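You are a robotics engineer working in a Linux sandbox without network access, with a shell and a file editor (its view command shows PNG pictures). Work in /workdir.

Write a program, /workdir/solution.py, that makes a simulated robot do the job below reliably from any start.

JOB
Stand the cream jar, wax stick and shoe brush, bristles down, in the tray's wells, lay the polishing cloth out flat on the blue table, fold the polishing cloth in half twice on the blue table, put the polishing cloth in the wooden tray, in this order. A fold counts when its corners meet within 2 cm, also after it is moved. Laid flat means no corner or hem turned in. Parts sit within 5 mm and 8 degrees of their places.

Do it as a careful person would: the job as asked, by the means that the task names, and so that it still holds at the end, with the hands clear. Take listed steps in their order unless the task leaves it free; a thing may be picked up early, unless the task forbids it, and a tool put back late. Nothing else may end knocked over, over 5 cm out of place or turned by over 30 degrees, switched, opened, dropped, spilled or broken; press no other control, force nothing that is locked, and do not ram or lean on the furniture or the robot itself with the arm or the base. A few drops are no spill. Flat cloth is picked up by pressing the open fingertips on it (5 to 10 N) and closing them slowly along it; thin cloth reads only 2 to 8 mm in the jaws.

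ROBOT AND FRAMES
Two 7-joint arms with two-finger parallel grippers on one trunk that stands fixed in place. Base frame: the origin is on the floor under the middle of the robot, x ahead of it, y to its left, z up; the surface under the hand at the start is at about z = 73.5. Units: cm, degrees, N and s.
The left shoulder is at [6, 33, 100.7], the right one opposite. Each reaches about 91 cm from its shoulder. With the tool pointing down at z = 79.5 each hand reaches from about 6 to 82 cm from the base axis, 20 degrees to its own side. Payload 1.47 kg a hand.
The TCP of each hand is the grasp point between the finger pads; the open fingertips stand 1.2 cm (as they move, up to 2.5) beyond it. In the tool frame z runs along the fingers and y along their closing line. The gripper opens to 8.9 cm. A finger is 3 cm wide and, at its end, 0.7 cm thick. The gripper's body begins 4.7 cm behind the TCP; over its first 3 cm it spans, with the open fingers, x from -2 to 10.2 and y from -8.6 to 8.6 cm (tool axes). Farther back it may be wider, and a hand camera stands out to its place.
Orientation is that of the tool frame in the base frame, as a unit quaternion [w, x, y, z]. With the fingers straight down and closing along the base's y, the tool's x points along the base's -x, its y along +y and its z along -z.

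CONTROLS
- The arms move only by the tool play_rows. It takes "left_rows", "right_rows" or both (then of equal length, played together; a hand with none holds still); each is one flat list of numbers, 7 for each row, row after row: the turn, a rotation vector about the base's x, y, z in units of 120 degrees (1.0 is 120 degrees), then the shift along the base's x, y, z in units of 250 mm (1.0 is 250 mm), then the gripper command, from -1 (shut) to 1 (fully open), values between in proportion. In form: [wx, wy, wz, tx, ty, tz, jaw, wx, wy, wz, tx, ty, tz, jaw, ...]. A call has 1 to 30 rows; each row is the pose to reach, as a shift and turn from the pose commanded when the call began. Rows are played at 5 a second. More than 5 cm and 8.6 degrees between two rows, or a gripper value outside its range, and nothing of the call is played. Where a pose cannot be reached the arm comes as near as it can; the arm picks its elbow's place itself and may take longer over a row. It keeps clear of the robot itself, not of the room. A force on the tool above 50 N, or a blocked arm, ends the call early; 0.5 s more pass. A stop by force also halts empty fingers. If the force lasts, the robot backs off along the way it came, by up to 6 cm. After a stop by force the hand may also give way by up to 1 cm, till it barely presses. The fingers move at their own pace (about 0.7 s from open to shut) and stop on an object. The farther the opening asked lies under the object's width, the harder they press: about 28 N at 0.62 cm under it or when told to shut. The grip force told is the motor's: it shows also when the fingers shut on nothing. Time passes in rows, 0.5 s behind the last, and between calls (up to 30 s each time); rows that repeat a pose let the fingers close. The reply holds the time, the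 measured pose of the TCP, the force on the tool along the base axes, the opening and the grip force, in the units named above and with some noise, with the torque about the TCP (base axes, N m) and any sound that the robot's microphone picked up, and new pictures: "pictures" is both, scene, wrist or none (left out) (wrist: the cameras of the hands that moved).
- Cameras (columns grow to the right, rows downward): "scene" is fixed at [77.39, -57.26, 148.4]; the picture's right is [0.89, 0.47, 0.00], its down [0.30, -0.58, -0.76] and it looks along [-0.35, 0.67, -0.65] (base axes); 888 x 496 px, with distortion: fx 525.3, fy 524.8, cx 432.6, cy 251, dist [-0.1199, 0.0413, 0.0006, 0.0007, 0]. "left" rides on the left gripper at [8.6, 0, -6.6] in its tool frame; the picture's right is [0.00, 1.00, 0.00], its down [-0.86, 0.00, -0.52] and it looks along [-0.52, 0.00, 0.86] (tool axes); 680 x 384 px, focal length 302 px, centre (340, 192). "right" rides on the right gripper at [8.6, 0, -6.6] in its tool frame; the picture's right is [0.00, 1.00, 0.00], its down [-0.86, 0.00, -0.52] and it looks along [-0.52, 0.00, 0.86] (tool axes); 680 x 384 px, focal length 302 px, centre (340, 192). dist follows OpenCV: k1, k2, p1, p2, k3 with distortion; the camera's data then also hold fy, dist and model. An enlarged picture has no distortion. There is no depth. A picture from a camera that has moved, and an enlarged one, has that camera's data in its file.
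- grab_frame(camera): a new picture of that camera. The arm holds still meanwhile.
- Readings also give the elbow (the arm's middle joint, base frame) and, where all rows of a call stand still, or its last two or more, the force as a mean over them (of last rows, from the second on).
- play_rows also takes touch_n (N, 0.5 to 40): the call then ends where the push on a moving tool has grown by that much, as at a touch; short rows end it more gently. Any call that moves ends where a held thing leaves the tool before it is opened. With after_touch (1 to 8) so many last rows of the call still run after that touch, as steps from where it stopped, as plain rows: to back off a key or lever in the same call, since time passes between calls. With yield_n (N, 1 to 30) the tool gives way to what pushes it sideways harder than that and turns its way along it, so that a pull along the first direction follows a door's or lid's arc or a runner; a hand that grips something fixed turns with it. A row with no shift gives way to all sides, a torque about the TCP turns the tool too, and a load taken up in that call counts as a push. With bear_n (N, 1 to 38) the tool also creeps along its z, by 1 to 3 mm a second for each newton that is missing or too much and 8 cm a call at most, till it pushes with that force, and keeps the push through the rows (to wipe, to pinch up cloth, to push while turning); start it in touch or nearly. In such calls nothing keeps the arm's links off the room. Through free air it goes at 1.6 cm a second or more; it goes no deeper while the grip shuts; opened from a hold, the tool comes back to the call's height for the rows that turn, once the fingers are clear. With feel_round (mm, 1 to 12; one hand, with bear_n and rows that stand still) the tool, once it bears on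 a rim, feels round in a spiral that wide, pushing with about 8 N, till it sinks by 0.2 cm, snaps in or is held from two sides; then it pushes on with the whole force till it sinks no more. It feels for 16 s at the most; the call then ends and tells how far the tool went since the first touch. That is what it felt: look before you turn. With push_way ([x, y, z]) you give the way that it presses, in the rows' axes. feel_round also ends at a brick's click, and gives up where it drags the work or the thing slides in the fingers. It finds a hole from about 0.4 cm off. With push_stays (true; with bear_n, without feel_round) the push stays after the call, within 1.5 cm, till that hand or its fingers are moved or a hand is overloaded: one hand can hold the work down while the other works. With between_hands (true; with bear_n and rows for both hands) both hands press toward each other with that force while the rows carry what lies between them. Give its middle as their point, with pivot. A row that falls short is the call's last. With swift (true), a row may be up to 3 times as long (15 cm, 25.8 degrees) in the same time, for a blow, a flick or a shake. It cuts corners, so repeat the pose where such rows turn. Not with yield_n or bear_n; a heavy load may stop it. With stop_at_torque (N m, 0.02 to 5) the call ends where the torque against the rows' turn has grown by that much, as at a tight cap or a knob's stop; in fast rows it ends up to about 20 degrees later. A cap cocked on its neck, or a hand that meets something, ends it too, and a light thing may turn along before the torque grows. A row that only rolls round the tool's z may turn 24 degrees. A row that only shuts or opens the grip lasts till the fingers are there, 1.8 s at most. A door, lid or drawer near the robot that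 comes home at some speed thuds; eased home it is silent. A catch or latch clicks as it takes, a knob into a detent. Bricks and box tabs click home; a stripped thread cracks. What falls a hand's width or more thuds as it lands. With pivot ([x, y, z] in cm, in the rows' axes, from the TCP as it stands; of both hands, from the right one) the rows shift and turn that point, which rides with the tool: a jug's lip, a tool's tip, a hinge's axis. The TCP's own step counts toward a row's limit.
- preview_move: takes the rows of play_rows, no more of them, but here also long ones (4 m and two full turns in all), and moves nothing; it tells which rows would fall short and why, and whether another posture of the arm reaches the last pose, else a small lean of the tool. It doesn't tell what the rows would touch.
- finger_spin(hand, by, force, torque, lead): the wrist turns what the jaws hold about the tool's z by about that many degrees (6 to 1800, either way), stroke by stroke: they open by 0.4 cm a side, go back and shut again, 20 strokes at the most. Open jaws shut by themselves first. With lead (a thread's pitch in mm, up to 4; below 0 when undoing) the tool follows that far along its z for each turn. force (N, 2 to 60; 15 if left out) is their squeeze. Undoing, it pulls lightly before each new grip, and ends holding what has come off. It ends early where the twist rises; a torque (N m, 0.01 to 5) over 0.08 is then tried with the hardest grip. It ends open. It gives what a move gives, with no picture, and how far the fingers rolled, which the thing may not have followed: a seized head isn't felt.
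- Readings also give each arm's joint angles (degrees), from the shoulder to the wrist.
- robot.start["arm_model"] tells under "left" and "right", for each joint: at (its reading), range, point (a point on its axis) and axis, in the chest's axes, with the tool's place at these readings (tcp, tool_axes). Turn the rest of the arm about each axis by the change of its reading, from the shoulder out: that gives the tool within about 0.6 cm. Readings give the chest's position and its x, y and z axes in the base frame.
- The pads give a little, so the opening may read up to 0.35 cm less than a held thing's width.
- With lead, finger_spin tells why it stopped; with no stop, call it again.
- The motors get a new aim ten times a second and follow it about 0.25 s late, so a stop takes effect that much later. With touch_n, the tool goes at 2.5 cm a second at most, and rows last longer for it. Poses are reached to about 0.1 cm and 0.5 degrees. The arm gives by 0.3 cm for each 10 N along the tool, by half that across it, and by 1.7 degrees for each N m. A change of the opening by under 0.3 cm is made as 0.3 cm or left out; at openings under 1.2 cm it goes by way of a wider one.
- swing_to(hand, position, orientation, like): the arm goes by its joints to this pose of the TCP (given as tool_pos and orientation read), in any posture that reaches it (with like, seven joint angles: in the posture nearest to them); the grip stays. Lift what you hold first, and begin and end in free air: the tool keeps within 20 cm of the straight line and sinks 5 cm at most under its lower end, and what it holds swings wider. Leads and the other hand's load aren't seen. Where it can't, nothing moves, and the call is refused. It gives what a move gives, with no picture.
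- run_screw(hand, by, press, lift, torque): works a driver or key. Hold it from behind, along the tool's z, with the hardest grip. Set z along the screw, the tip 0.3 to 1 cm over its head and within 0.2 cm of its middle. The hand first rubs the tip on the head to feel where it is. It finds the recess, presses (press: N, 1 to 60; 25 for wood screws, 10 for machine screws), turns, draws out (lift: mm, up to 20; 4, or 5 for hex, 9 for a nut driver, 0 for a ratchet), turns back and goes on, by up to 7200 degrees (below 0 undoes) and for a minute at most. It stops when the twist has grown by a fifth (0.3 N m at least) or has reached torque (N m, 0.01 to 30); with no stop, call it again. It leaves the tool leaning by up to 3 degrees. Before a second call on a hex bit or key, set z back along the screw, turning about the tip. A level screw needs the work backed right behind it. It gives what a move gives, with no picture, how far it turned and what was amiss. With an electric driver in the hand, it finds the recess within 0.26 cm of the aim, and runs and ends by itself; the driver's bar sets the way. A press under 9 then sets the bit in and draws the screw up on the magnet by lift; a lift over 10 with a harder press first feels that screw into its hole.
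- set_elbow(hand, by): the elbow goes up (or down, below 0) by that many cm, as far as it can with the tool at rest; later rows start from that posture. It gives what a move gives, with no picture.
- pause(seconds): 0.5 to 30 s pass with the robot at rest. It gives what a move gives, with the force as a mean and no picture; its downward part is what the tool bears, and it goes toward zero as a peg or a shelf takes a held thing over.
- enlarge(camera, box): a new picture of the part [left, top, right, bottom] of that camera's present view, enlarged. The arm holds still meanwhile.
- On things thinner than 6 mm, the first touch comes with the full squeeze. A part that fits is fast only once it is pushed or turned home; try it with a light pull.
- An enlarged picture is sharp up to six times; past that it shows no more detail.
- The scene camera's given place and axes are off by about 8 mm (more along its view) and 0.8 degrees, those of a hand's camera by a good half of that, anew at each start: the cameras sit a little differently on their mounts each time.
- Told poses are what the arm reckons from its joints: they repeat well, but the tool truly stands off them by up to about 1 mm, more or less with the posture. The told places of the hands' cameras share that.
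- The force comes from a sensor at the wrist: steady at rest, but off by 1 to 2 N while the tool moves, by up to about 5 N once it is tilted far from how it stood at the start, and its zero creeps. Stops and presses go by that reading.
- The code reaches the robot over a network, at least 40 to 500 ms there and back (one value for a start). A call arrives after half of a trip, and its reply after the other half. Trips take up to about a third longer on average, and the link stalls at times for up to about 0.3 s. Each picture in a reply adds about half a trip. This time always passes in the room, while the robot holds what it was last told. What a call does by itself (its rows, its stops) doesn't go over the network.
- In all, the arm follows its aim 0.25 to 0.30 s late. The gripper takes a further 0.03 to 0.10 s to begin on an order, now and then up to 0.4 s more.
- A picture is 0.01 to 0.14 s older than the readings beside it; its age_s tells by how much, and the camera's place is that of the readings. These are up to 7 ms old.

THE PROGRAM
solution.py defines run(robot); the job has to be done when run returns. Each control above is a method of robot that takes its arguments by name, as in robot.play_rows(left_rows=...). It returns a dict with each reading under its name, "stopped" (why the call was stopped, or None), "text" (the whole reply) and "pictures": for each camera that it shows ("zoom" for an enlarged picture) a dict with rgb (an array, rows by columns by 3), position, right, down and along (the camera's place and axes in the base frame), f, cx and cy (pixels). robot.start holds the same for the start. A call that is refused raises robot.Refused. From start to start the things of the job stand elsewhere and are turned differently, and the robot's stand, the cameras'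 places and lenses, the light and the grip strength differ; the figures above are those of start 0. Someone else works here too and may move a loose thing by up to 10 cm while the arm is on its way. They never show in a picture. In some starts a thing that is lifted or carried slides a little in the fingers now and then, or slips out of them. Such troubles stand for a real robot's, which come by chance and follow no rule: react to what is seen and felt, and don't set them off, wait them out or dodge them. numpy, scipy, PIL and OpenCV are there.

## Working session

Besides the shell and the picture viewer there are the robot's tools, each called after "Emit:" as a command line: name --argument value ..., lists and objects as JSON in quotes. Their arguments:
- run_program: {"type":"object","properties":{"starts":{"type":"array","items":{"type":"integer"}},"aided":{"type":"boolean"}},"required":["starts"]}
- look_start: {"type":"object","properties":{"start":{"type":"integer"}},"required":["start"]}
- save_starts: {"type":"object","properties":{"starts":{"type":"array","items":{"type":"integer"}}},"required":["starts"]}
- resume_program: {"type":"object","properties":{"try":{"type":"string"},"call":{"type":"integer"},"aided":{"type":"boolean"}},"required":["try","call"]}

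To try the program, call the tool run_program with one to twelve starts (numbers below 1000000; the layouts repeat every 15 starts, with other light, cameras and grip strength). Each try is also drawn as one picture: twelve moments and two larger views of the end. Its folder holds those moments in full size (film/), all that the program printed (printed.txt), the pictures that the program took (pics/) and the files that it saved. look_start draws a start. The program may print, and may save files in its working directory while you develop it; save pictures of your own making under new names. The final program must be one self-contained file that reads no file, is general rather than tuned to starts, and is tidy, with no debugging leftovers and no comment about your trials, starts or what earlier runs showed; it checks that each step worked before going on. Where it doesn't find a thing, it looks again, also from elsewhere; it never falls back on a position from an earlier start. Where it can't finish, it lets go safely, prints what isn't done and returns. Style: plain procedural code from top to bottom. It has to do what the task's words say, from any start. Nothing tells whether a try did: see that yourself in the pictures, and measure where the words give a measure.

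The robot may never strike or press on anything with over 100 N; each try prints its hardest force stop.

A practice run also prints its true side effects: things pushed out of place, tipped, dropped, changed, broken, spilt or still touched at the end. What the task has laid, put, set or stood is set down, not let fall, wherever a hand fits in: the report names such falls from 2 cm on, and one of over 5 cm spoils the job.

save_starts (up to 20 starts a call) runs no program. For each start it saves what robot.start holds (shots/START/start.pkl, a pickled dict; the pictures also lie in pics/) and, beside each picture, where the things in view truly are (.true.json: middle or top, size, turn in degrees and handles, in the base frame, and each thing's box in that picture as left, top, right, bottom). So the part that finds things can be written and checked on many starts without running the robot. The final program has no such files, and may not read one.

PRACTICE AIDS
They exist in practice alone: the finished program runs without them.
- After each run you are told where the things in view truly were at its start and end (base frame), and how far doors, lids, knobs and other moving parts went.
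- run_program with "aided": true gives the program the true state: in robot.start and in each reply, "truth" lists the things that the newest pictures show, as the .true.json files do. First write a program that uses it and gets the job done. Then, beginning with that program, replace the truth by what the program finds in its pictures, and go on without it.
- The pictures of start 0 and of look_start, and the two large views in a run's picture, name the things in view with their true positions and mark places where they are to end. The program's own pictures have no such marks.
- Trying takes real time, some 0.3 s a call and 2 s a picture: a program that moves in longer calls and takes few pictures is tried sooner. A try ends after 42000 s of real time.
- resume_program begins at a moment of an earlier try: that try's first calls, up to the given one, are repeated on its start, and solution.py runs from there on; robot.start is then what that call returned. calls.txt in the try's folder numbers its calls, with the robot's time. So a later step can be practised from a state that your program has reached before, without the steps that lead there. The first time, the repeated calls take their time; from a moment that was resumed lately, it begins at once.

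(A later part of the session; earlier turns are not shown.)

```bash
cd /workdir && cat src/b_vision.py
```

```text
# ---------------------------------------------------------------- cameras

def take_picture(hand):
    """A picture from a hand's camera, with what is needed to measure in it."""
    reply = S["robot"].grab_frame(camera=hand)
    S['calls'] = S.get('calls', 0) + 1; S['truth'] = reply.get('truth', [])  #DBG
    return prepare(reply["pictures"][hand], hand, opening(hand))


def prepare(raw, hand, width):
    rgb = np.ascontiguousarray(raw["rgb"])
    picture = {"hand": hand, "width": width, "rgb": rgb, "f": raw["f"],
               "centre": np.array([raw["cx"], raw["cy"]]) - 0.5,
               "told_place": np.array(raw["position"], float),
               "told_axes": np.array([raw["right"], raw["down"], raw["along"]], float)}
    picture["log"] = np.log(cv2.GaussianBlur(rgb.astype(np.float32), (0, 0), 0.8) + 12)
    picture["clear"] = ~finger_mask(picture)
    picture['n'] = S.get('calls', 0)  #DBG
    return picture


def camera_of(picture, mount=None):
    """The camera's place and axes, corrected for how it sits on its mount."""
    mount = S["mount"][picture["hand"]] if mount is None else mount
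    turn = Rotation.from_rotvec(np.radians(mount[3:])).as_matrix()
    return picture["told_place"] + mount[:3] @ picture["told_axes"], turn @ picture["told_axes"]


def project(picture, points, mount=None):
    place, axes = camera_of(picture, mount)
    seen = (np.asarray(points) - place) @ axes.T
    return seen[..., :2] / np.maximum(seen[..., 2:], 0.1) * picture["f"] + picture["centre"]


def on_level(picture, pixels, height):
    """Where the rays through these pixels meet the level at this height over the table."""
    place, axes = camera_of(picture)
    flat = (np.asarray(pixels, float) - picture["centre"]) / picture["f"]
    rays = flat @ axes[:2] + axes[2]
    return place + rays * (S["z"] + height - place[2]) / np.minimum(rays[..., 2:], -0.05)


def sample(image, pixels):
    """The image's values at these pixels; zero outside it."""
    grid = np.asarray(pixels, np.float32).reshape(-1, pixels.shape[-2], 2)
    values = cv2.remap(np.asarray(image, np.float32), grid, None, cv2.INTER_LINEAR)
    return values.reshape(pixels.shape[:-1] + image.shape[2:])


def hull_mask(picture, points, grow=0):
    mask = np.zeros(picture["rgb"].shape[:2], np.uint8)
    pixels = np.clip(project(picture, points), -3000, 3000)
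    cv2.fillConvexPoly(mask, cv2.convexHull(np.round(pixels).astype(np.int32)), 1)
    return (cv2.dilate(mask, np.ones((2 * grow + 1,) * 2, np.uint8)) if grow else mask) > 0


def finger_mask(picture):
    """The pixels that the camera's own fingers may cover."""
    right, down, along = picture["told_axes"]
    sin, cos = np.sin(np.radians(CAMERA_PITCH)), np.cos(np.radians(CAMERA_PITCH))
    axes = np.array([-cos * down - sin * along, right, cos * along - sin * down])
    half, tip = picture["width"] / 2, tip_length(picture["width"])
    mask = np.zeros(picture["rgb"].shape[:2], bool)
    for side in (-1, 1):
        finger = np.array([[x, side * (half + y), tip - back] for x in (-1.5, 1.45)
                           for back, thick in ((0.1, 0.6), (1.5, 1.1), (5.0, 1.9), (6.2, 2.6)) for y in (0, thick)])
        mask |= hull_mask(picture, picture["told_place"] + (finger - CAMERA_IN_TOOL) @ axes,
                          grow=4 if S["mount"][picture["hand"]].any() else 16)
    return mask


def view_pose(xy, height, heading=0.0, slant=0.0):
    """The pose whose camera looks at this spot from this height, slanting back by so much."""
    lean = (CAMERA_PITCH - slant) * way(heading)
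    place = at_height(np.asarray(xy[:2]) + height * np.tan(np.radians(slant)) * way(heading), height)
    return pose(place - tool_axes(heading, lean) @ CAMERA_IN_TOOL, heading, lean)


def hues(picture):
    """Per pixel: how much redder than green, and how much greener than blue."""
    log = picture["log"]
    return log[..., 0] - log[..., 1], log[..., 1] - log[..., 2]


def measure_cast(picture):
    """The camera's colour cast, from how the lit blue table looks in it."""
    warm, yellow = hues(picture)
    blue = picture["clear"] & (warm < -0.07) & (yellow < 0.12)
    if blue.sum() < 3000:
        return np.zeros(2)
    lit = blue & (picture["log"][..., 2] >= np.percentile(picture["log"][..., 2][blue], 60))
    return (np.array([np.median(warm[lit]), np.median(yellow[lit])]) - [-0.23, -0.12]) * [0.4, 0.9]


def colours(picture):
    """Masks of the blue table, the yellow cloth, red, wood and pale things."""
    if "blue" not in picture:
        cast = S["cast"][picture["hand"]]
        warm, yellow = (hue - part for hue, part in zip(hues(picture), cast))
        clear = picture["clear"]
        picture["blue"] = clear & (warm < -0.035) & (yellow < 0.25)
        picture["red"] = clear & (warm > 0.12) & (warm - yellow > 0.2)
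        picture["cloth"] = clear & (yellow > 0.45 + 0.45 * np.maximum(warm, 0))
        picture["not blue"] = clear & ((yellow > 0.24) | (picture["log"][..., 0] > 5.3) & (warm + yellow > 0.03))
        rest = clear & ~picture["blue"] & ~picture["cloth"] & ~picture["red"]
        picture["pale"] = rest & (warm < 0.13) & (yellow < 0.36) & (picture["log"][..., 1] > 4.2)
        picture["wood"] = rest & (warm > 0.04) & (yellow > 0.14)
    return picture


def find_edges(picture, points, tangents, reach):
    """Look across a model's edge for the picture's edge: its pixels, normals and strength."""
    pixels = project(picture, points)
    along = unit(project(picture, points + 0.05 * tangents) - pixels)
    normals = along[:, ::-1] * [1, -1]
    steps = np.arange(-reach - 1.0, reach + 1.01, 0.5)
    lines = pixels[:, None] + normals[:, None] * steps[:, None]
    profile = sum(sample(picture["log"], lines + k * along[:, None]) for k in (-1.5, 0, 1.5)) / 3
    slope = np.diff(np.exp(profile / 2), axis=1)
    grey = slope.mean(2, keepdims=True)
    slope = np.hypot(grey[..., 0], 1.5 * length(slope - grey))
    middles = (steps[1:] + steps[:-1]) / 2
    peaks = (slope[:, 1:-1] >= slope[:, :-2]) & (slope[:, 1:-1] >= slope[:, 2:])
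    best = np.argmax(peaks * slope[:, 1:-1] * np.exp(-0.7 * (middles[1:-1] / reach) ** 2), axis=1) + 1
    before, peak, after = (slope[np.arange(len(best)), best + k] for k in (-1, 0, 1))
    offset = middles[best] + 0.25 * np.clip((after - before) / np.maximum(2 * peak - before - after, 1e-6), -1, 1)
    seen = sample(picture["clear"], lines).min(1) > 0.99
    strength = np.clip((peak - 0.04) / 0.12, 0, 1) * peaks.any(1)
    return pixels + normals * offset[:, None], normals, np.where(seen, strength, -1.0)


# ---------------------------------------------------------------- table and tray

def outline(corners, spacing):
    """Points along a closed polygon, with its direction at each."""
    points, tangents = [], []
    for a, b in zip(corners, np.roll(corners, -1, 0)):
        count = max(1, int(round(length(b - a) / spacing)))
        points += [a + (b - a) * (i + 0.5) / count for i in range(count)]
        tangents += [unit(b - a)] * count
    return np.array(points), np.array(tangents)


def tray_rims():
    rims = [outline(rectangle((0, 0), TRAY_SIZE), 1.0), outline(rectangle(BAY_MIDDLE, (BAY_SIZE,) * 2), 1.0),
            outline(rectangle(WELLS["shoe brush"], (3.8, 8.9)), 0.5),
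            outline(circle(WELLS["cream jar"], 2.37), 1.0), outline(circle(WELLS["wax stick"], 1.27, 16), 1.0)]
    return [np.pad(np.vstack(part), ((0, 0), (0, 1))) for part in zip(*rims)]


def on_tray(points, height=TRAY_HEIGHT, tray=None):
    """Base coordinates of points that are given along the tray's own axes."""
    x, y, turn = S["tray"] if tray is None else tray
    points = np.asarray(points, float)[..., :2]
    return points @ about(UP, turn).T[:2] + [x, y, S["z"] + height]


def map_points(low, high, cell, height):
    xs, ys = np.arange(low[0], high[0], cell), np.arange(low[1], high[1], cell)
    return np.stack(np.broadcast_arrays(xs[:, None], ys[None], S["z"] + height), -1)


def search_tray(pictures):
    """The tray's rough place and turn: where its rims meet the most edges."""
    cell = 0.25
    grid = map_points((25, -55), (95, 55), cell, TRAY_HEIGHT)
    slopes, seen = 0.0, 0.0
    for picture in pictures:
        pixels = project(picture, grid)
        clear = ndimage.minimum_filter(sample(picture["clear"], pixels), 7) > 0.99
        level = cv2.GaussianBlur(sample(picture["log"][..., 0], pixels), (0, 0), 1.0)
        slope = np.stack(np.gradient(level), -1)
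        slopes = slopes + slope / np.hypot(length(slope), 0.04)[..., None] * clear[..., None]
        seen = seen + clear
    slopes = slopes / np.maximum(seen, 1)[..., None]
    points, tangents = tray_rims()
    outside = np.abs(points[:, :2] / TRAY_SIZE).max(1) > 0.499
    best = (-np.inf, None)
    for turn in np.arange(-180, 180, 2.0):
        spin = about(UP, turn)[:2, :2]
        cells = np.round(points[:, :2] @ spin.T / cell).astype(int) + 70
        normals = (tangents[:, [1, 0]] * [1, -1]) @ spin.T * np.where(outside, -1, 1)[:, None]
        kernel = np.zeros((141, 141, 2), np.float32)
        np.add.at(kernel, tuple(cells.T), normals)
        score = sum(cv2.filter2D(slopes[..., k].astype(np.float32), -1, kernel[..., k],
                                 borderType=cv2.BORDER_CONSTANT) for k in (0, 1))
        if score.max() > best[0]:
            best = (score.max(), [*grid[np.unravel_index(score.argmax(), score.shape)][:2], turn])
    note('search_tray', best[0] / len(points), np.array(best[1]))  #DBG
    return np.array(best[1])


def fit_tray(pictures, tray, calibrate=False, reaches=(6, 4, 2.5, 2)):
    """Refine the tray's place, and the cameras' mounts if asked; also tells the share that fits."""
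    points, tangents = tray_rims()
    hands = sorted({picture["hand"] for picture in pictures}) if calibrate else []
    start = np.concatenate([tray, *[S["mount"][hand] for hand in hands]])
    values = start.copy()

    def misfit(trial):
        mounts = {hand: trial[3 + 6 * i:9 + 6 * i] for i, hand in enumerate(hands)}
        rims = on_tray(points, tray=trial[:3])
        errors = [((project(picture, rims, mounts.get(picture["hand"])) - found) * normals).sum(1)
                  * np.maximum(strength, 0) for picture, (found, normals, strength) in zip(pictures, edges)]
        return np.concatenate([*errors, 0.1 * (trial[:3] - start[:3]), trial[3:]])

    for reach in reaches:
        rims, turned = on_tray(points, tray=values[:3]), tangents @ about(UP, values[2]).T
        edges = [find_edges(picture, rims, turned, reach) for picture in pictures]
        values = least_squares(misfit, values, loss="cauchy", f_scale=reach / 4, max_nfev=12).x
        S["mount"].update({hand: values[3 + 6 * i:9 + 6 * i] for i, hand in enumerate(hands)})
    strength = np.concatenate([edge[2] for edge in edges])
    fits = (np.abs(misfit(values)[:len(strength)]) < 1.0) & (strength > 0.5)
    return values[:3], fits.sum() / max((strength >= 0).sum(), 40)


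def measure_table(pictures):
    """The blue table's lowest and highest x and y."""
    grid = map_points((20, -70), (105, 70), 0.4, 0.0)
    blue = np.any([sample(colours(picture)["blue"], project(picture, grid)) > 0.5 for picture in pictures], 0)
    labels, count = ndimage.label(ndimage.binary_opening(blue, iterations=2))
    if not count:
        return None
    spots = grid[labels == np.argmax(np.bincount(labels[labels > 0]))][:, :2]
    return np.percentile(spots, [0.1, 99.9], axis=0) + [[-0.2], [0.2]]


# ---------------------------------------------------------------- finding the three things
# A thing's frame is (middle of its foot, its axes).

def rounded_block(size, radius, low, high):
    corners = rectangle((0, 0), np.array(size) - 2 * radius)
    return np.vstack([lathe((0.4 * radius, low), (radius, low + 0.6 * radius), (radius, high - radius),
                            (0.75 * radius, high - 0.3 * radius), (0.1 * radius, high))[::2] + [*corner, 0]
                      for corner in corners])


# The convex parts of each thing, from the top down; the colour is that of the part named by "tinted".
THINGS = {
    "cream jar": {"width": 4.4, "span": 4.4, "height": 4.0, "grip": 3.1, "colour": "pale", "tinted": 0,
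                  "parts": [lathe((2.25, 3.95)), lathe((2.2, 0.0), (2.25, 3.95))]},
    "wax stick": {"width": 2.2, "span": 2.2, "height": 5.8, "grip": 3.0, "colour": "red", "tinted": 1,
                  "parts": [lathe((0.93, 3.9), (0.93, 5.2), (0.58, 5.8)), lathe((1.1, 0.0), (1.1, 3.9))]},
    "shoe brush": {"width": 3.4, "span": 8.5, "height": 3.5, "grip": 2.8, "colour": "wood", "tinted": 0,
                   "parts": [rounded_block((8.5, 3.43), 0.6, 1.7, 3.5),
                             np.vstack([np.c_[rectangle((0, 0), (7.9, 2.9)), [z] * 4] for z in (0.0, 1.7)])]},
}


def placed(points, frame):
    return frame[0] + np.asarray(points) @ frame[1].T


def middle_of(name, frame):
    return placed(UP * THINGS[name]["height"] / 2, frame)


def silhouette(picture, points, count=48):
    """Points along the outline of a convex body as this picture shows it, with directions."""
    order = cv2.convexHull(project(picture, points).astype(np.float32), returnPoints=False)[:, 0]
    corners = points[np.append(order, order[0])]
    run = np.append(0, np.cumsum(length(np.diff(project(picture, corners), axis=0))))
    marks = (np.arange(count) + 0.5) * run[-1] / count
    side = np.clip(np.searchsorted(run, marks) - 1, 0, len(order) - 1)
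    share = ((marks - run[side]) / np.maximum(run[side + 1] - run[side], 1e-6))[:, None]
    return corners[side] * (1 - share) + corners[side + 1] * share, unit(corners[side + 1] - corners[side])


def appearance(name, picture, frame, hidden=0.0):
    """The thing's visible edges, as points and directions, and the pixels that should have its colour."""
    covered, edges, masks = np.zeros_like(picture["clear"]), [], []
    for part in THINGS[name]["parts"]:
        body = placed(np.maximum(part, [-9, -9, hidden]), frame)
        points, tangents = silhouette(picture, body)
        edges.append(np.c_[points, tangents][sample(covered, project(picture, points)) < 0.5])
        masks.append(hull_mask(picture, body) & ~covered & picture["clear"])
        covered |= hull_mask(picture, body, grow=1)
    return *np.hsplit(np.vstack(edges), 2), masks[THINGS[name]["tinted"]]


def agreement(name, picture, frame, hidden=0.0):
    """How well the picture shows the thing at this frame, by edges all round it and by colour: 0 to 1."""
    points, tangents, tinted = appearance(name, picture, frame, hidden)
    middle, pixels = middle_of(name, frame), project(picture, points)
    tolerance = max(1.4, 0.08 * picture["f"] / length(middle - picture["told_place"]))
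    found, _, strength = find_edges(picture, points, tangents, tolerance + 1)
    fits = (length(found - pixels) < tolerance) & (strength > 0.4)
    sectors = np.floor(np.arctan2(*(pixels - pixels.mean(0)).T) * 4 / np.pi) % 8
    shares = sorted(fits[own].mean() for own in [(sectors == k) & (strength >= 0) for k in range(8)] if own.sum() > 1)
    if len(shares) < 3:
        return 0.0
    coloured = colours(picture)[THINGS[name]["colour"]][tinted].sum() / max(tinted.sum(), 10)
    return (np.mean(shares) + np.mean(shares[:(len(shares) + 1) // 3])) / 2 * min(1.0, 0.15 + coloured / 0.5)


def fit_thing(name, pictures, frame, shifts, turns=(), slack=0.8, hidden=0.0):
    """Move a thing's frame along and about these axes till its outline fits; also tells how well."""
    shifts, turns = np.reshape(shifts, (-1, 3)), np.reshape(turns, (-1, 3))
    middle = middle_of(name, frame)

    def moved(values):
        turn = Rotation.from_rotvec(values[len(shifts):] @ turns / 4).as_matrix()
        return middle + values[:len(shifts)] @ shifts + turn @ (frame[0] - middle), turn @ frame[1]

    def misfit(values):
        trial = moved(values)
        return np.concatenate([((project(picture, placed(own, trial)) - found) * normals).sum(1)
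                               * np.maximum(strength, 0)
                               for picture, own, found, normals, strength in edges] + [0.6 * values])

    values = np.zeros(len(shifts) + len(turns))
    scale = max(picture["f"] / length(middle - picture["told_place"]) for picture in pictures)
    for reach in np.maximum(np.array([1, 0.7, 0.4, 0.2, 0.1]) * slack * scale, 2.0):
        current, edges = moved(values), []
        for picture in pictures:
            points, tangents, _ = appearance(name, picture, current, hidden)
            edges.append((picture, (points - current[0]) @ current[1], *find_edges(picture, points, tangents, reach)))
        values = least_squares(misfit, values, loss="cauchy", f_scale=reach / 4, max_nfev=6).x
    return moved(values), np.mean([agreement(name, picture, moved(values), hidden) for picture in pictures])


def fit_standing(name, pictures, frame, slacks=(0.3, 0.9), hidden=0.0):
    turns = [UP] if name == "shoe brush" else []
    return max((fit_thing(name, pictures, frame, np.eye(3)[:2], turns, slack, hidden) for slack in slacks),
               key=lambda fit: fit[1])


def over_tray(points, margin=0.0):
    local = (np.asarray(points)[..., :2] - S["tray"][:2]) @ about(UP, S["tray"][2])[:2, :2]
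    return (np.abs(local) < np.array(TRAY_SIZE) / 2 + margin).all(-1)


def over_table(points, margin=0.0):
    xy = np.asarray(points)[..., :2]
    return ((xy > S["table"][0] - margin) & (xy < S["table"][1] + margin)).all(-1)


def standing_guesses(name, picture):
    """Frames at which the thing may stand on the table, by its colour and the outline of its top."""
    thing, cell = THINGS[name], 0.2
    mask = colours(picture)[thing["colour"]]
    if name == "wax stick":
        count, _, stats, middles = cv2.connectedComponentsWithStats(mask.astype(np.uint8))
        spots = [on_level(picture, middles[i], 1.8) for i in range(1, count) if stats[i, 4] >= 8]
        return [(at_height(spot, 0), np.eye(3)) for spot in spots if over_table(spot, np.array([0, 4]))][:6]
    grid = map_points(S["table"][0] - 10, S["table"][1] + 10, cell, thing["height"] - 0.2)
    pixels = project(picture, grid)
    level = cv2.GaussianBlur(sample(picture["log"], pixels), (0, 0), 0.8)
    down, across = np.gradient(level, axis=(0, 1))
    tensor = np.stack([(down * down).sum(-1), (down * across).sum(-1), (across * across).sum(-1)], -1)
    tensor = (tensor / (tensor[..., :1] + tensor[..., 2:] + 0.006)).astype(np.float32)
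    inside = sample(mask, pixels)
    top = circle((0, 0), 2.2, 40) if name == "cream jar" else rectangle((0, 0), (8.4, 3.3))
    scores, turns = [], np.arange(0, 180, 6.0 if name == "shoe brush" else 180.0)
    for turn in turns:
        corners = top @ about(UP, turn)[:2, :2].T
        points, tangents = outline(corners, 0.3)
        rim, body = np.zeros((51, 51, 3), np.float32), np.zeros((51, 51), np.float32)
        np.add.at(rim, tuple(np.round(points / cell).astype(int).T + 25),
                  np.c_[tangents[:, 1] ** 2, -2 * tangents[:, 0] * tangents[:, 1], tangents[:, 0] ** 2])
        cv2.fillConvexPoly(body, np.round(0.8 * corners[:, ::-1] / cell).astype(np.int32) + 25, 1.0)
        edge = sum(cv2.filter2D(tensor[..., k], -1, rim[..., k]) for k in range(3)) / len(points)
        scores.append(edge * cv2.filter2D(inside, -1, body / body.sum()))
    score = np.max(scores, 0) * (over_table(grid, np.array([-1, 5])) & ~over_tray(grid))
    peaks = np.argwhere((score == ndimage.maximum_filter(score, 15)) & (score > 0.2))
    peaks = sorted(map(tuple, peaks), key=lambda peak: -score[peak])[:3]
    return [(at_height(grid[peak], 0), about(UP, turns[np.argmax([s[peak] for s in scores])])) for peak in peaks]


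def in_view(picture, point, margin=15):
    pixel = project(picture, point)
    size = np.array(picture["clear"].shape[::-1])
    return bool((pixel > margin).all() and (pixel < size - margin).all()
                and picture["clear"][int(pixel[1]), int(pixel[0])])


def search_thing(name, pictures, least=0.33):
    """The frame of the thing where these pictures show it best, or None."""
    found = []
    for picture in pictures:
        for guess in standing_guesses(name, picture):
            frame, quality = fit_standing(name, [picture], guess)
            others = [other for other in pictures if other is not picture and in_view(other, middle_of(name, frame))]
            if others and quality > 0.3:
                quality = 0.6 * quality + 0.4 * fit_standing(name, others, frame, [0.5])[1]
            misses = sum(length(spot - frame[0]) < 2.0 for spot in S["misses"])
            found += [(frame, quality - 0.1 * ~over_table(frame[0]) - 0.15 * misses)] if quality > least else []
    note('search', name, *[(f[0][:2], round(float(q), 2)) for f, q in found])  #DBG
    return max(found, key=lambda fit: fit[1], default=[None])[0]
```

```bash
cd /workdir && cat src/c_items.py
```

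```text
# ---------------------------------------------------------------- getting to know the place

def look_down():
    """Pictures of the whole table from above, one from each hand."""
    move({hand: [raised(hand, 18.0), view_pose((62.0, SIDE[hand] * 20.0), 42.0)] for hand in HANDS},
         step=4.8, widths=dict.fromkeys(HANDS, FULL_OPEN), settle=2)
    for hand in HANDS:
        S["posture"].setdefault(hand, list(S["now"][hand + "_joint angles"]))
        unwind(hand)
    return [take_picture(hand) for hand in HANDS]


def free_spot(pictures, near, radius):
    """The spot closest to this one with so much bare blue table all round it, or None."""
    grid = map_points(*S["table"], 0.5, 0.0)
    blue = np.any([sample(colours(picture)["blue"], project(picture, grid)) > 0.5 for picture in pictures], 0)
    room = 0.5 * ndimage.distance_transform_edt(np.pad(ndimage.median_filter(blue, 3), 1))[1:-1, 1:-1]
    spots = grid[room >= radius][:, :2]
    return spots[np.argmin(length(spots - near))] if len(spots) else None


def feel_table(spot):
    """Measure the table's height by touching it."""
    travel({"right": pose(at_height(spot, 6.0), 0.0)})
    if touch_down("right", 8.0):
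        S["now"] = S["robot"].pause(seconds=0.5)
        S["z"] = tcp("right")[2] - tip_length(FULL_OPEN) - 0.03 * max(force("right")[2], 0.0)
    note('table z', S["z"], force("right"))  #DBG


def survey():
    """Find the table and the tray, and see how the cameras sit on the hands."""
    move({hand: [raised(hand, 30.0), pose(at_height((46.0, SIDE[hand] * 25.0), 33.0), 0.0)] for hand in HANDS},
         step=4.8, settle=0)
    pictures = look_down()
    S["cast"] = {picture["hand"]: measure_cast(picture) for picture in pictures}
    S["table"] = measure_table(pictures)
    if S["table"] is None:
        return False
    spot = free_spot(pictures, (45.0, -20.0), 7.0)
    if spot is not None:
        feel_table(spot)
    S["tray"] = search_tray(pictures)
    for hand, views in (("left", [((2, -2), 18.5, -90, 10), ((1, -2), 11.0, 0, 15)]),
                        ("right", [((2, -10), 20.0, 90, 31), ((-2, -7), 11.5, 40, 20)])):
        park(OTHER[hand])
        for offset, height, heading, pitch in views:
            travel({hand: reaching(hand, at_height(S["tray"][:2] + offset, height), heading, pitch * way(heading))})
            pictures.append(take_picture(hand))
    S["tray"], quality = fit_tray(pictures, S["tray"], calibrate=True, reaches=(12, 8, 5, 3, 2, 2))
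    S["table"] = measure_table(pictures[:2])
    note('survey', S["tray"], quality, S["mount"], S["table"].ravel(), S["cast"])  #DBG
    return quality > 0.3


def refresh_tray(pictures):
    """Check that the tray is where it was, else find it anew; tells whether it is seen."""
    tray, quality = fit_tray(pictures, S["tray"])
    note('tray', tray, quality)  #DBG
    if quality < 0.45:
        tray, quality = fit_tray(pictures, search_tray(pictures), reaches=(10, 6, 4, 2.5, 2))
        note('tray anew', tray, quality)  #DBG
    if quality >= 0.45:
        S["tray"] = tray
    return quality >= 0.45


# ---------------------------------------------------------------- room among the things

def gap_to(name, frame, points):
    """The distance of each point from a thing; below zero inside it."""
    thing = THINGS[name]
    local = np.abs((points - middle_of(name, frame)) @ frame[1])
    if name == "shoe brush":
        beyond = local - np.array([thing["span"], thing["width"], thing["height"]]) / 2
    else:
        beyond = np.c_[length(local[:, :2]) - thing["width"] / 2, local[:, 2] - thing["height"] / 2]
    return length(np.maximum(beyond, 0)) + np.minimum(beyond.max(1), 0)


def clearance(points, name):
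    """The least room that these points have from the tray, the other things and the surroundings."""
    gaps = [gap_to(other, frame, points) for other, frame in S["frames"].items() if other != name]
    floor = points[:, 2] - S["z"] - TRAY_HEIGHT * over_tray(points, 0.4)
    return min(np.min(gap) for gap in [*gaps, floor + 0.6, -np.max(intrusions(points), 0)])


def in_cloth(points, pictures):
    """Which points lie before the cloth in all pictures that show them, and so may lie in it."""
    inside, seen = points[:, 2] < S["z"] + 9.0, False
    for picture in pictures:
        pixels = project(picture, points)
        shown = sample(picture["clear"], pixels) > 0.5
        inside = inside & (~shown | (sample(colours(picture)["cloth"], pixels) > 0.3))
        seen = seen | shown
    return inside & seen


# ---------------------------------------------------------------- standing the things in the wells
# A hold is a thing's frame in the axes of the tool that grips it.

def well_frame(name):
    return on_tray(WELLS[name], TRAY_FLOOR), about(UP, S["tray"][2] + 90.0)


def hold_of(frame, hand_pose):
    axes = tool_axes(*hand_pose[1:])
    return (frame[0] - hand_pose[0]) @ axes, axes.T @ frame[1]


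def frame_of(hold, hand_pose):
    return in_base(hold[0], hand_pose), tool_axes(*hand_pose[1:]) @ hold[1]


def pose_for(hand, hold, frame, turn=0.0):
    """The hand's pose that brings what it holds to this frame, turned about the vertical."""
    axes = about(UP, turn) @ frame[1] @ hold[1].T
    return pose(frame[0] - axes @ hold[0], *heading_and_lean(axes, outward(hand, frame[0])))


def squared(name, hold):
    """The hold once the closing fingers have turned and centred the thing between them."""
    axes = hold[1]
    up = unit(axes[:, 2] * [1, 0, 1])
    long = np.cross([0, 1, 0], up)
    long = long * np.sign(long @ axes[:, 0]) if name == "shoe brush" else long
    axes = np.c_[long, np.cross(up, long), up]
    grip = placed(UP * THINGS[name]["grip"], hold) * [1, 0, 1]
    return grip - up * THINGS[name]["grip"], axes


def grasp_pose(name, frame, heading, pitch, roll):
    """The pose at which the fingertips grip the thing, high enough to stay above the tray's rim."""
    lean = pitch * way(heading) + roll * way(heading + 90)
    axes, grip = tool_axes(heading, lean), placed(UP * THINGS[name]["grip"], frame)
    lowest = 2.25 if frame[1][2, 2] > 0.7 else 0.3
    depth = (grip[2] - S["z"] - lowest - 1.5 * abs(axes[2, 0])) / -axes[2, 2]
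    return pose(grip + (depth - tip_length(THINGS[name]["width"])) * axes[:, 2], heading, lean)


def strain(hand, hand_pose):
    """A cost for poses near the end of the arm's reach or of the wrist's roll."""
    spare = min(spare_reach(hand, hand_pose), spare_reach(hand, shifted(hand_pose, 5 * UP)))
    if spare < 0.4:
        return np.inf
    return max(0.0, 2.5 - spare) + max(0.0, abs(hand_pose[1] - outward(hand, hand_pose[0])) - 100) / 25


def best_turn(hand, name, hold, goal):
    """The turn of the thing at its goal that suits the hand best, with its cost."""
    width = THINGS[name]["width"] + 1.4
    points = np.vstack([finger_points(width), body_points(width)])
    options = []
    for turn in range(0, 360, 180 if name == "shoe brush" else 30):
        hand_pose = pose_for(hand, hold, goal, turn)
        room = clearance(in_base(points, hand_pose), name)
        options.append((strain(hand, hand_pose) + (np.inf if room < 0.3 else 6 * max(0.0, 0.8 - room))
                        + 0.5 * abs(way(hand_pose[1] - S["tray"][2])[0]), turn))
    return min(options)


def plan_grasp(name, frame, pictures):
    """The best hand, grasp and opening for the thing, and a spot to set it down first if need be; or None."""
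    upright, best, placing = frame[1][2, 2] > 0.7, (np.inf, None), {}
    along = angle_of(frame[1][:, 0 if upright else 2])
    spot = free_spot(pictures, S["tray"][:2] + [0.0, -20.0], 7.0)
    for hand in HANDS:
        for heading in along + np.arange(0, 360, 15 if upright and name != "shoe brush" else 180):
            heading = nearest_turn(heading, outward(hand, frame[0]))
            for pitch, roll in product(range(-30, 31, 10) if upright else (-55, -45, 45, 55), range(-20, 21, 4)):
                hand_pose = grasp_pose(name, frame, heading, pitch, roll)
                cost = strain(hand, hand_pose) + (pitch / 18) ** 2 + abs(roll) / 2
                if cost >= best[0]:
                    continue
                if (hand, pitch) not in placing:
                    hold = squared(name, hold_of(frame, hand_pose))
                    placing[hand, pitch] = best_turn(hand, name, hold, well_frame(name))[0] if upright else np.inf
                direct = abs(roll) <= 4 and placing[hand, pitch] < 8
                cost += placing[hand, pitch] if direct else np.inf if spot is None else 8
                for extra in (2.4, 1.4):
                    width = THINGS[name]["width"] + extra
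                    fingers, body = (np.vstack([in_base(points, shifted(hand_pose, lift * UP)) for lift in lifts])
                                     for points, lifts in ((finger_points(width), (0, 2)), (body_points(width), (0,))))
                    room = min(clearance(fingers, name), clearance(body, name) - 0.3)
                    pushed = np.max(intrusions(body + 8 * UP))
                    total = (cost + 2.4 - extra + (np.inf if room < 0.2 else 4 * max(0.0, 0.8 - room))
                             + 0.5 * max(pushed, 0.0)
                             + 30 * in_cloth(fingers, pictures).mean() + 10 * in_cloth(body, pictures).mean())
                    if total < best[0]:
                        best = (total, (hand, (heading, pitch, roll), width, None if direct else spot))
    note('plan', name, best)  #DBG
    return best[1]


def look_closely(hand, name, frame):
    """The thing's frame as the hand's camera now sees it, or None; also the picture."""
    picture = take_picture(hand)
    seen, quality = fit_standing(name, [picture], frame)
    note('close', name, seen[0], angle_of(seen[1][:, 0]), quality, tr(name, 'centre'), tr(name, 'yaw'))  #DBG
    if quality < 0.38:
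        S["misses"].append(frame[0])
        seen = search_thing(name, [picture], least=0.6)
    return seen, picture


def pick_up(name, frame, pictures):
    """Grip the thing; gives the hand, its hold and where to set it down first, or None."""
    thing = THINGS[name]
    for _ in range(3):
        plan = plan_grasp(name, frame, pictures)
        if plan is None:
            return None
        hand, (heading, pitch, roll), width, spot = plan
        park(OTHER[hand])
        planned = frame
        for height in (thing["height"] + 4.0, thing["height"] - 1.0):
            if name == "shoe brush":
                heading = nearest_turn(angle_of(frame[1][:, 0]), heading, 180.0)
            hover = shifted(grasp_pose(name, frame, heading, pitch, roll), height * UP)
            if height > thing["height"]:
                travel({hand: reaching(hand, *hover, spare=0.3)}, {hand: width})
            else:
                go(hand, hover, step=2.0, settle=2)
            frame, picture = look_closely(hand, name, frame)
            if frame is None:
                return None
            if length(frame[0] - planned[0]) > 1.5:
                pictures = [*pictures, picture]
                break
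        else:
            break
    else:
        return None
    if name == "shoe brush":
        heading = nearest_turn(angle_of(frame[1][:, 0]), heading, 180.0)
    grasp = grasp_pose(name, frame, heading, pitch, roll)
    if go(hand, shifted(grasp, (thing["height"] - 1.5) * UP), grasp, step=0.5, touch_n=6.0) \
            and tcp(hand)[2] > grasp[0][2] + 0.5:
        return None
    set_jaws({hand: thing["width"] - 1.0}, rows=5, wait=3)
    note('gripped', opening(hand), S["now"][hand + "_grip_force"], force(hand))  #DBG
    if not holds(hand, name):
        set_jaws({hand: width})
        return None
    gripped = frame if abs(roll) > 4 else frame_of(squared(name, hold_of(frame, pose_now(hand))), pose_now(hand))
    seen, quality = fit_thing(name, [take_picture(hand)], gripped, np.append(way(heading), 0.0), slack=0.4)
    note('hold', seen[0] - gripped[0], quality, middle_of(name, seen), tr(name, 'centre'), tr(name, 'tilt'))  #DBG
    return hand, hold_of(seen if quality > 0.45 else gripped, pose_now(hand)), spot


def holds(hand, name):
    return -0.5 < opening(hand) - THINGS[name]["width"] < 0.35


def see_hold(hand, name, hold):
    """How the thing sits in the fingers now; also the picture, with the thing masked out."""
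    picture = take_picture(hand)
    axes, frame = axes_now(hand), frame_of(hold, pose_now(hand))
    same = fit_thing(name, [picture], frame, axes.T[0], slack=0.15)
    seen, quality = fit_thing(name, [picture], frame, axes.T[[0, 2]], axes.T[1], slack=0.6)
    picture["clear"] &= ~hull_mask(picture, placed(np.vstack(THINGS[name]["parts"]), frame), 10)
    note('see_hold', 'same', same[0][0] - frame[0], same[1], 'free', seen[0] - frame[0], np.degrees(np.arcsin(seen[1][:, 2] @ axes[:, 0] - frame[1][:, 2] @ axes[:, 0])), quality, 'TRUE', np.array(tr(name, 'centre') or [0, 0, 0]) - middle_of(name, frame), tr(name, 'tilt'))  #DBG
    return hold, picture


def carry(hand, name, hold, target, pictures):
    """Lift the thing over what is in its way and bring the hand to the target; tells whether it came along."""
    start = pose_now(hand)
    foot, end = frame_of(hold, start)[0], frame_of(hold, target)[0]
    ring = circle((0, 0), THINGS[name]["span"] / 2 + 2.5, 12)
    track = (np.linspace(foot[:2], end[:2], 20)[:, None] + ring).reshape(-1, 2)
    for height in np.arange(TRAY_HEIGHT + 1.2, 11.0):
        points = np.c_[track, np.full(len(track), S["z"] + height - 0.8)]
        if clearance(points, name) > 0.3 and not in_cloth(points, pictures).any():
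            break
    note('carry at', height)  #DBG
    lifted = reaching(hand, start[0] + (S["z"] + height - foot[2]) * UP, *start[1:], spare=0.3)
    over = reaching(hand, target[0] + max(0.0, S["z"] + height - end[2]) * UP, *target[1:], spare=0.3)
    return not (go(hand, lifted, step=1.5, settle=0) or not holds(hand, name)
                or go(hand, over, target, step=2.5, settle=2) or not holds(hand, name))


def lower_into(hand, target, depth):
    """Lower the thing from this depth over the target, feeling round for the well; tells whether it is in."""
    for offset in [np.zeros(2), *circle((0, 0), 0.2, 6), *circle((0, 0), 0.4, 8)]:
        aim = shifted(target, np.append(offset, 0.0))
        go(hand, shifted(aim, depth * UP), step=1.0)
        go(hand, shifted(aim, -0.3 * UP), step=0.25, touch_n=3.0)
        note('lower', offset, tcp(hand)[2] - target[0][2], force(hand), S["now"][hand + "_torque"], opening(hand))  #DBG
        if tcp(hand)[2] - target[0][2] < 1.0:
            return True
        go(hand, shifted(pose_now(hand), 0.5 * UP), step=1.0, settle=0)
    return False


def put_in_well(hand, name, hold, pictures):
    """Carry the held thing to its well and stand it there."""
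    rim = TRAY_HEIGHT - TRAY_FLOOR
    for _ in range(3):
        cost, turn = best_turn(hand, name, hold, well_frame(name))
        target = pose_for(hand, hold, well_frame(name), turn)
        if not carry(hand, name, hold, shifted(target, (rim + 1.5) * UP), pictures):
            return
        hold, picture = see_hold(hand, name, hold)
        refresh_tray([picture])
        aim = pose_for(hand, hold, well_frame(name), turn)
        if length(aim[0] - target[0]) < 1.5 and lower_into(hand, aim, rim + 0.5):
            return


def put_on_table(hand, name, hold, spot, pictures):
    """Stand the held thing on this spot, from where it can be taken with a better grasp."""
    goal = (at_height(spot, 0.0), np.eye(3))
    target = pose_for(hand, hold, goal, best_turn(hand, name, hold, goal)[1])
    if carry(hand, name, hold, shifted(target, 2.0 * UP), pictures):
        touch_down(hand, 2.6)


def let_go(hand, width):
    set_jaws({hand: width}, rows=3)
    go(hand, raised(hand, 13.0), step=1.5)


def stands_in_well(name, pictures):
    frame, quality = fit_standing(name, pictures, well_frame(name), [0.4], hidden=2.0)
    note('in well', name, frame[0] - well_frame(name)[0], quality, tr(name, 'centre'), tr(name, 'tilt'))  #DBG
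    return quality > 0.3 and length(frame[0] - well_frame(name)[0]) < 0.5


def stand_in_well(name):
    """Find the thing, carry it to its well and check that it stands there."""
    for _ in range(5):
        pictures = look_down()
        refresh_tray(pictures)
        for other in THINGS:
            frame = well_frame(other) if other in S["stood"] else search_thing(other, pictures)
            S["frames"].pop(other, None)
            S["frames"].update({} if frame is None else {other: frame})
        if name not in S["frames"]:
            continue
        picked = pick_up(name, S["frames"][name], pictures)
        if picked is None:
            continue
        hand, hold, spot = picked
        if spot is None:
            put_in_well(hand, name, hold, pictures)
        else:
            put_on_table(hand, name, hold, spot, pictures)
        let_go(hand, THINGS[name]["width"] + 1.4)
        if spot is None and stands_in_well(name, [take_picture(hand)]):
            S["stood"].append(name)
            return True
    return False
```

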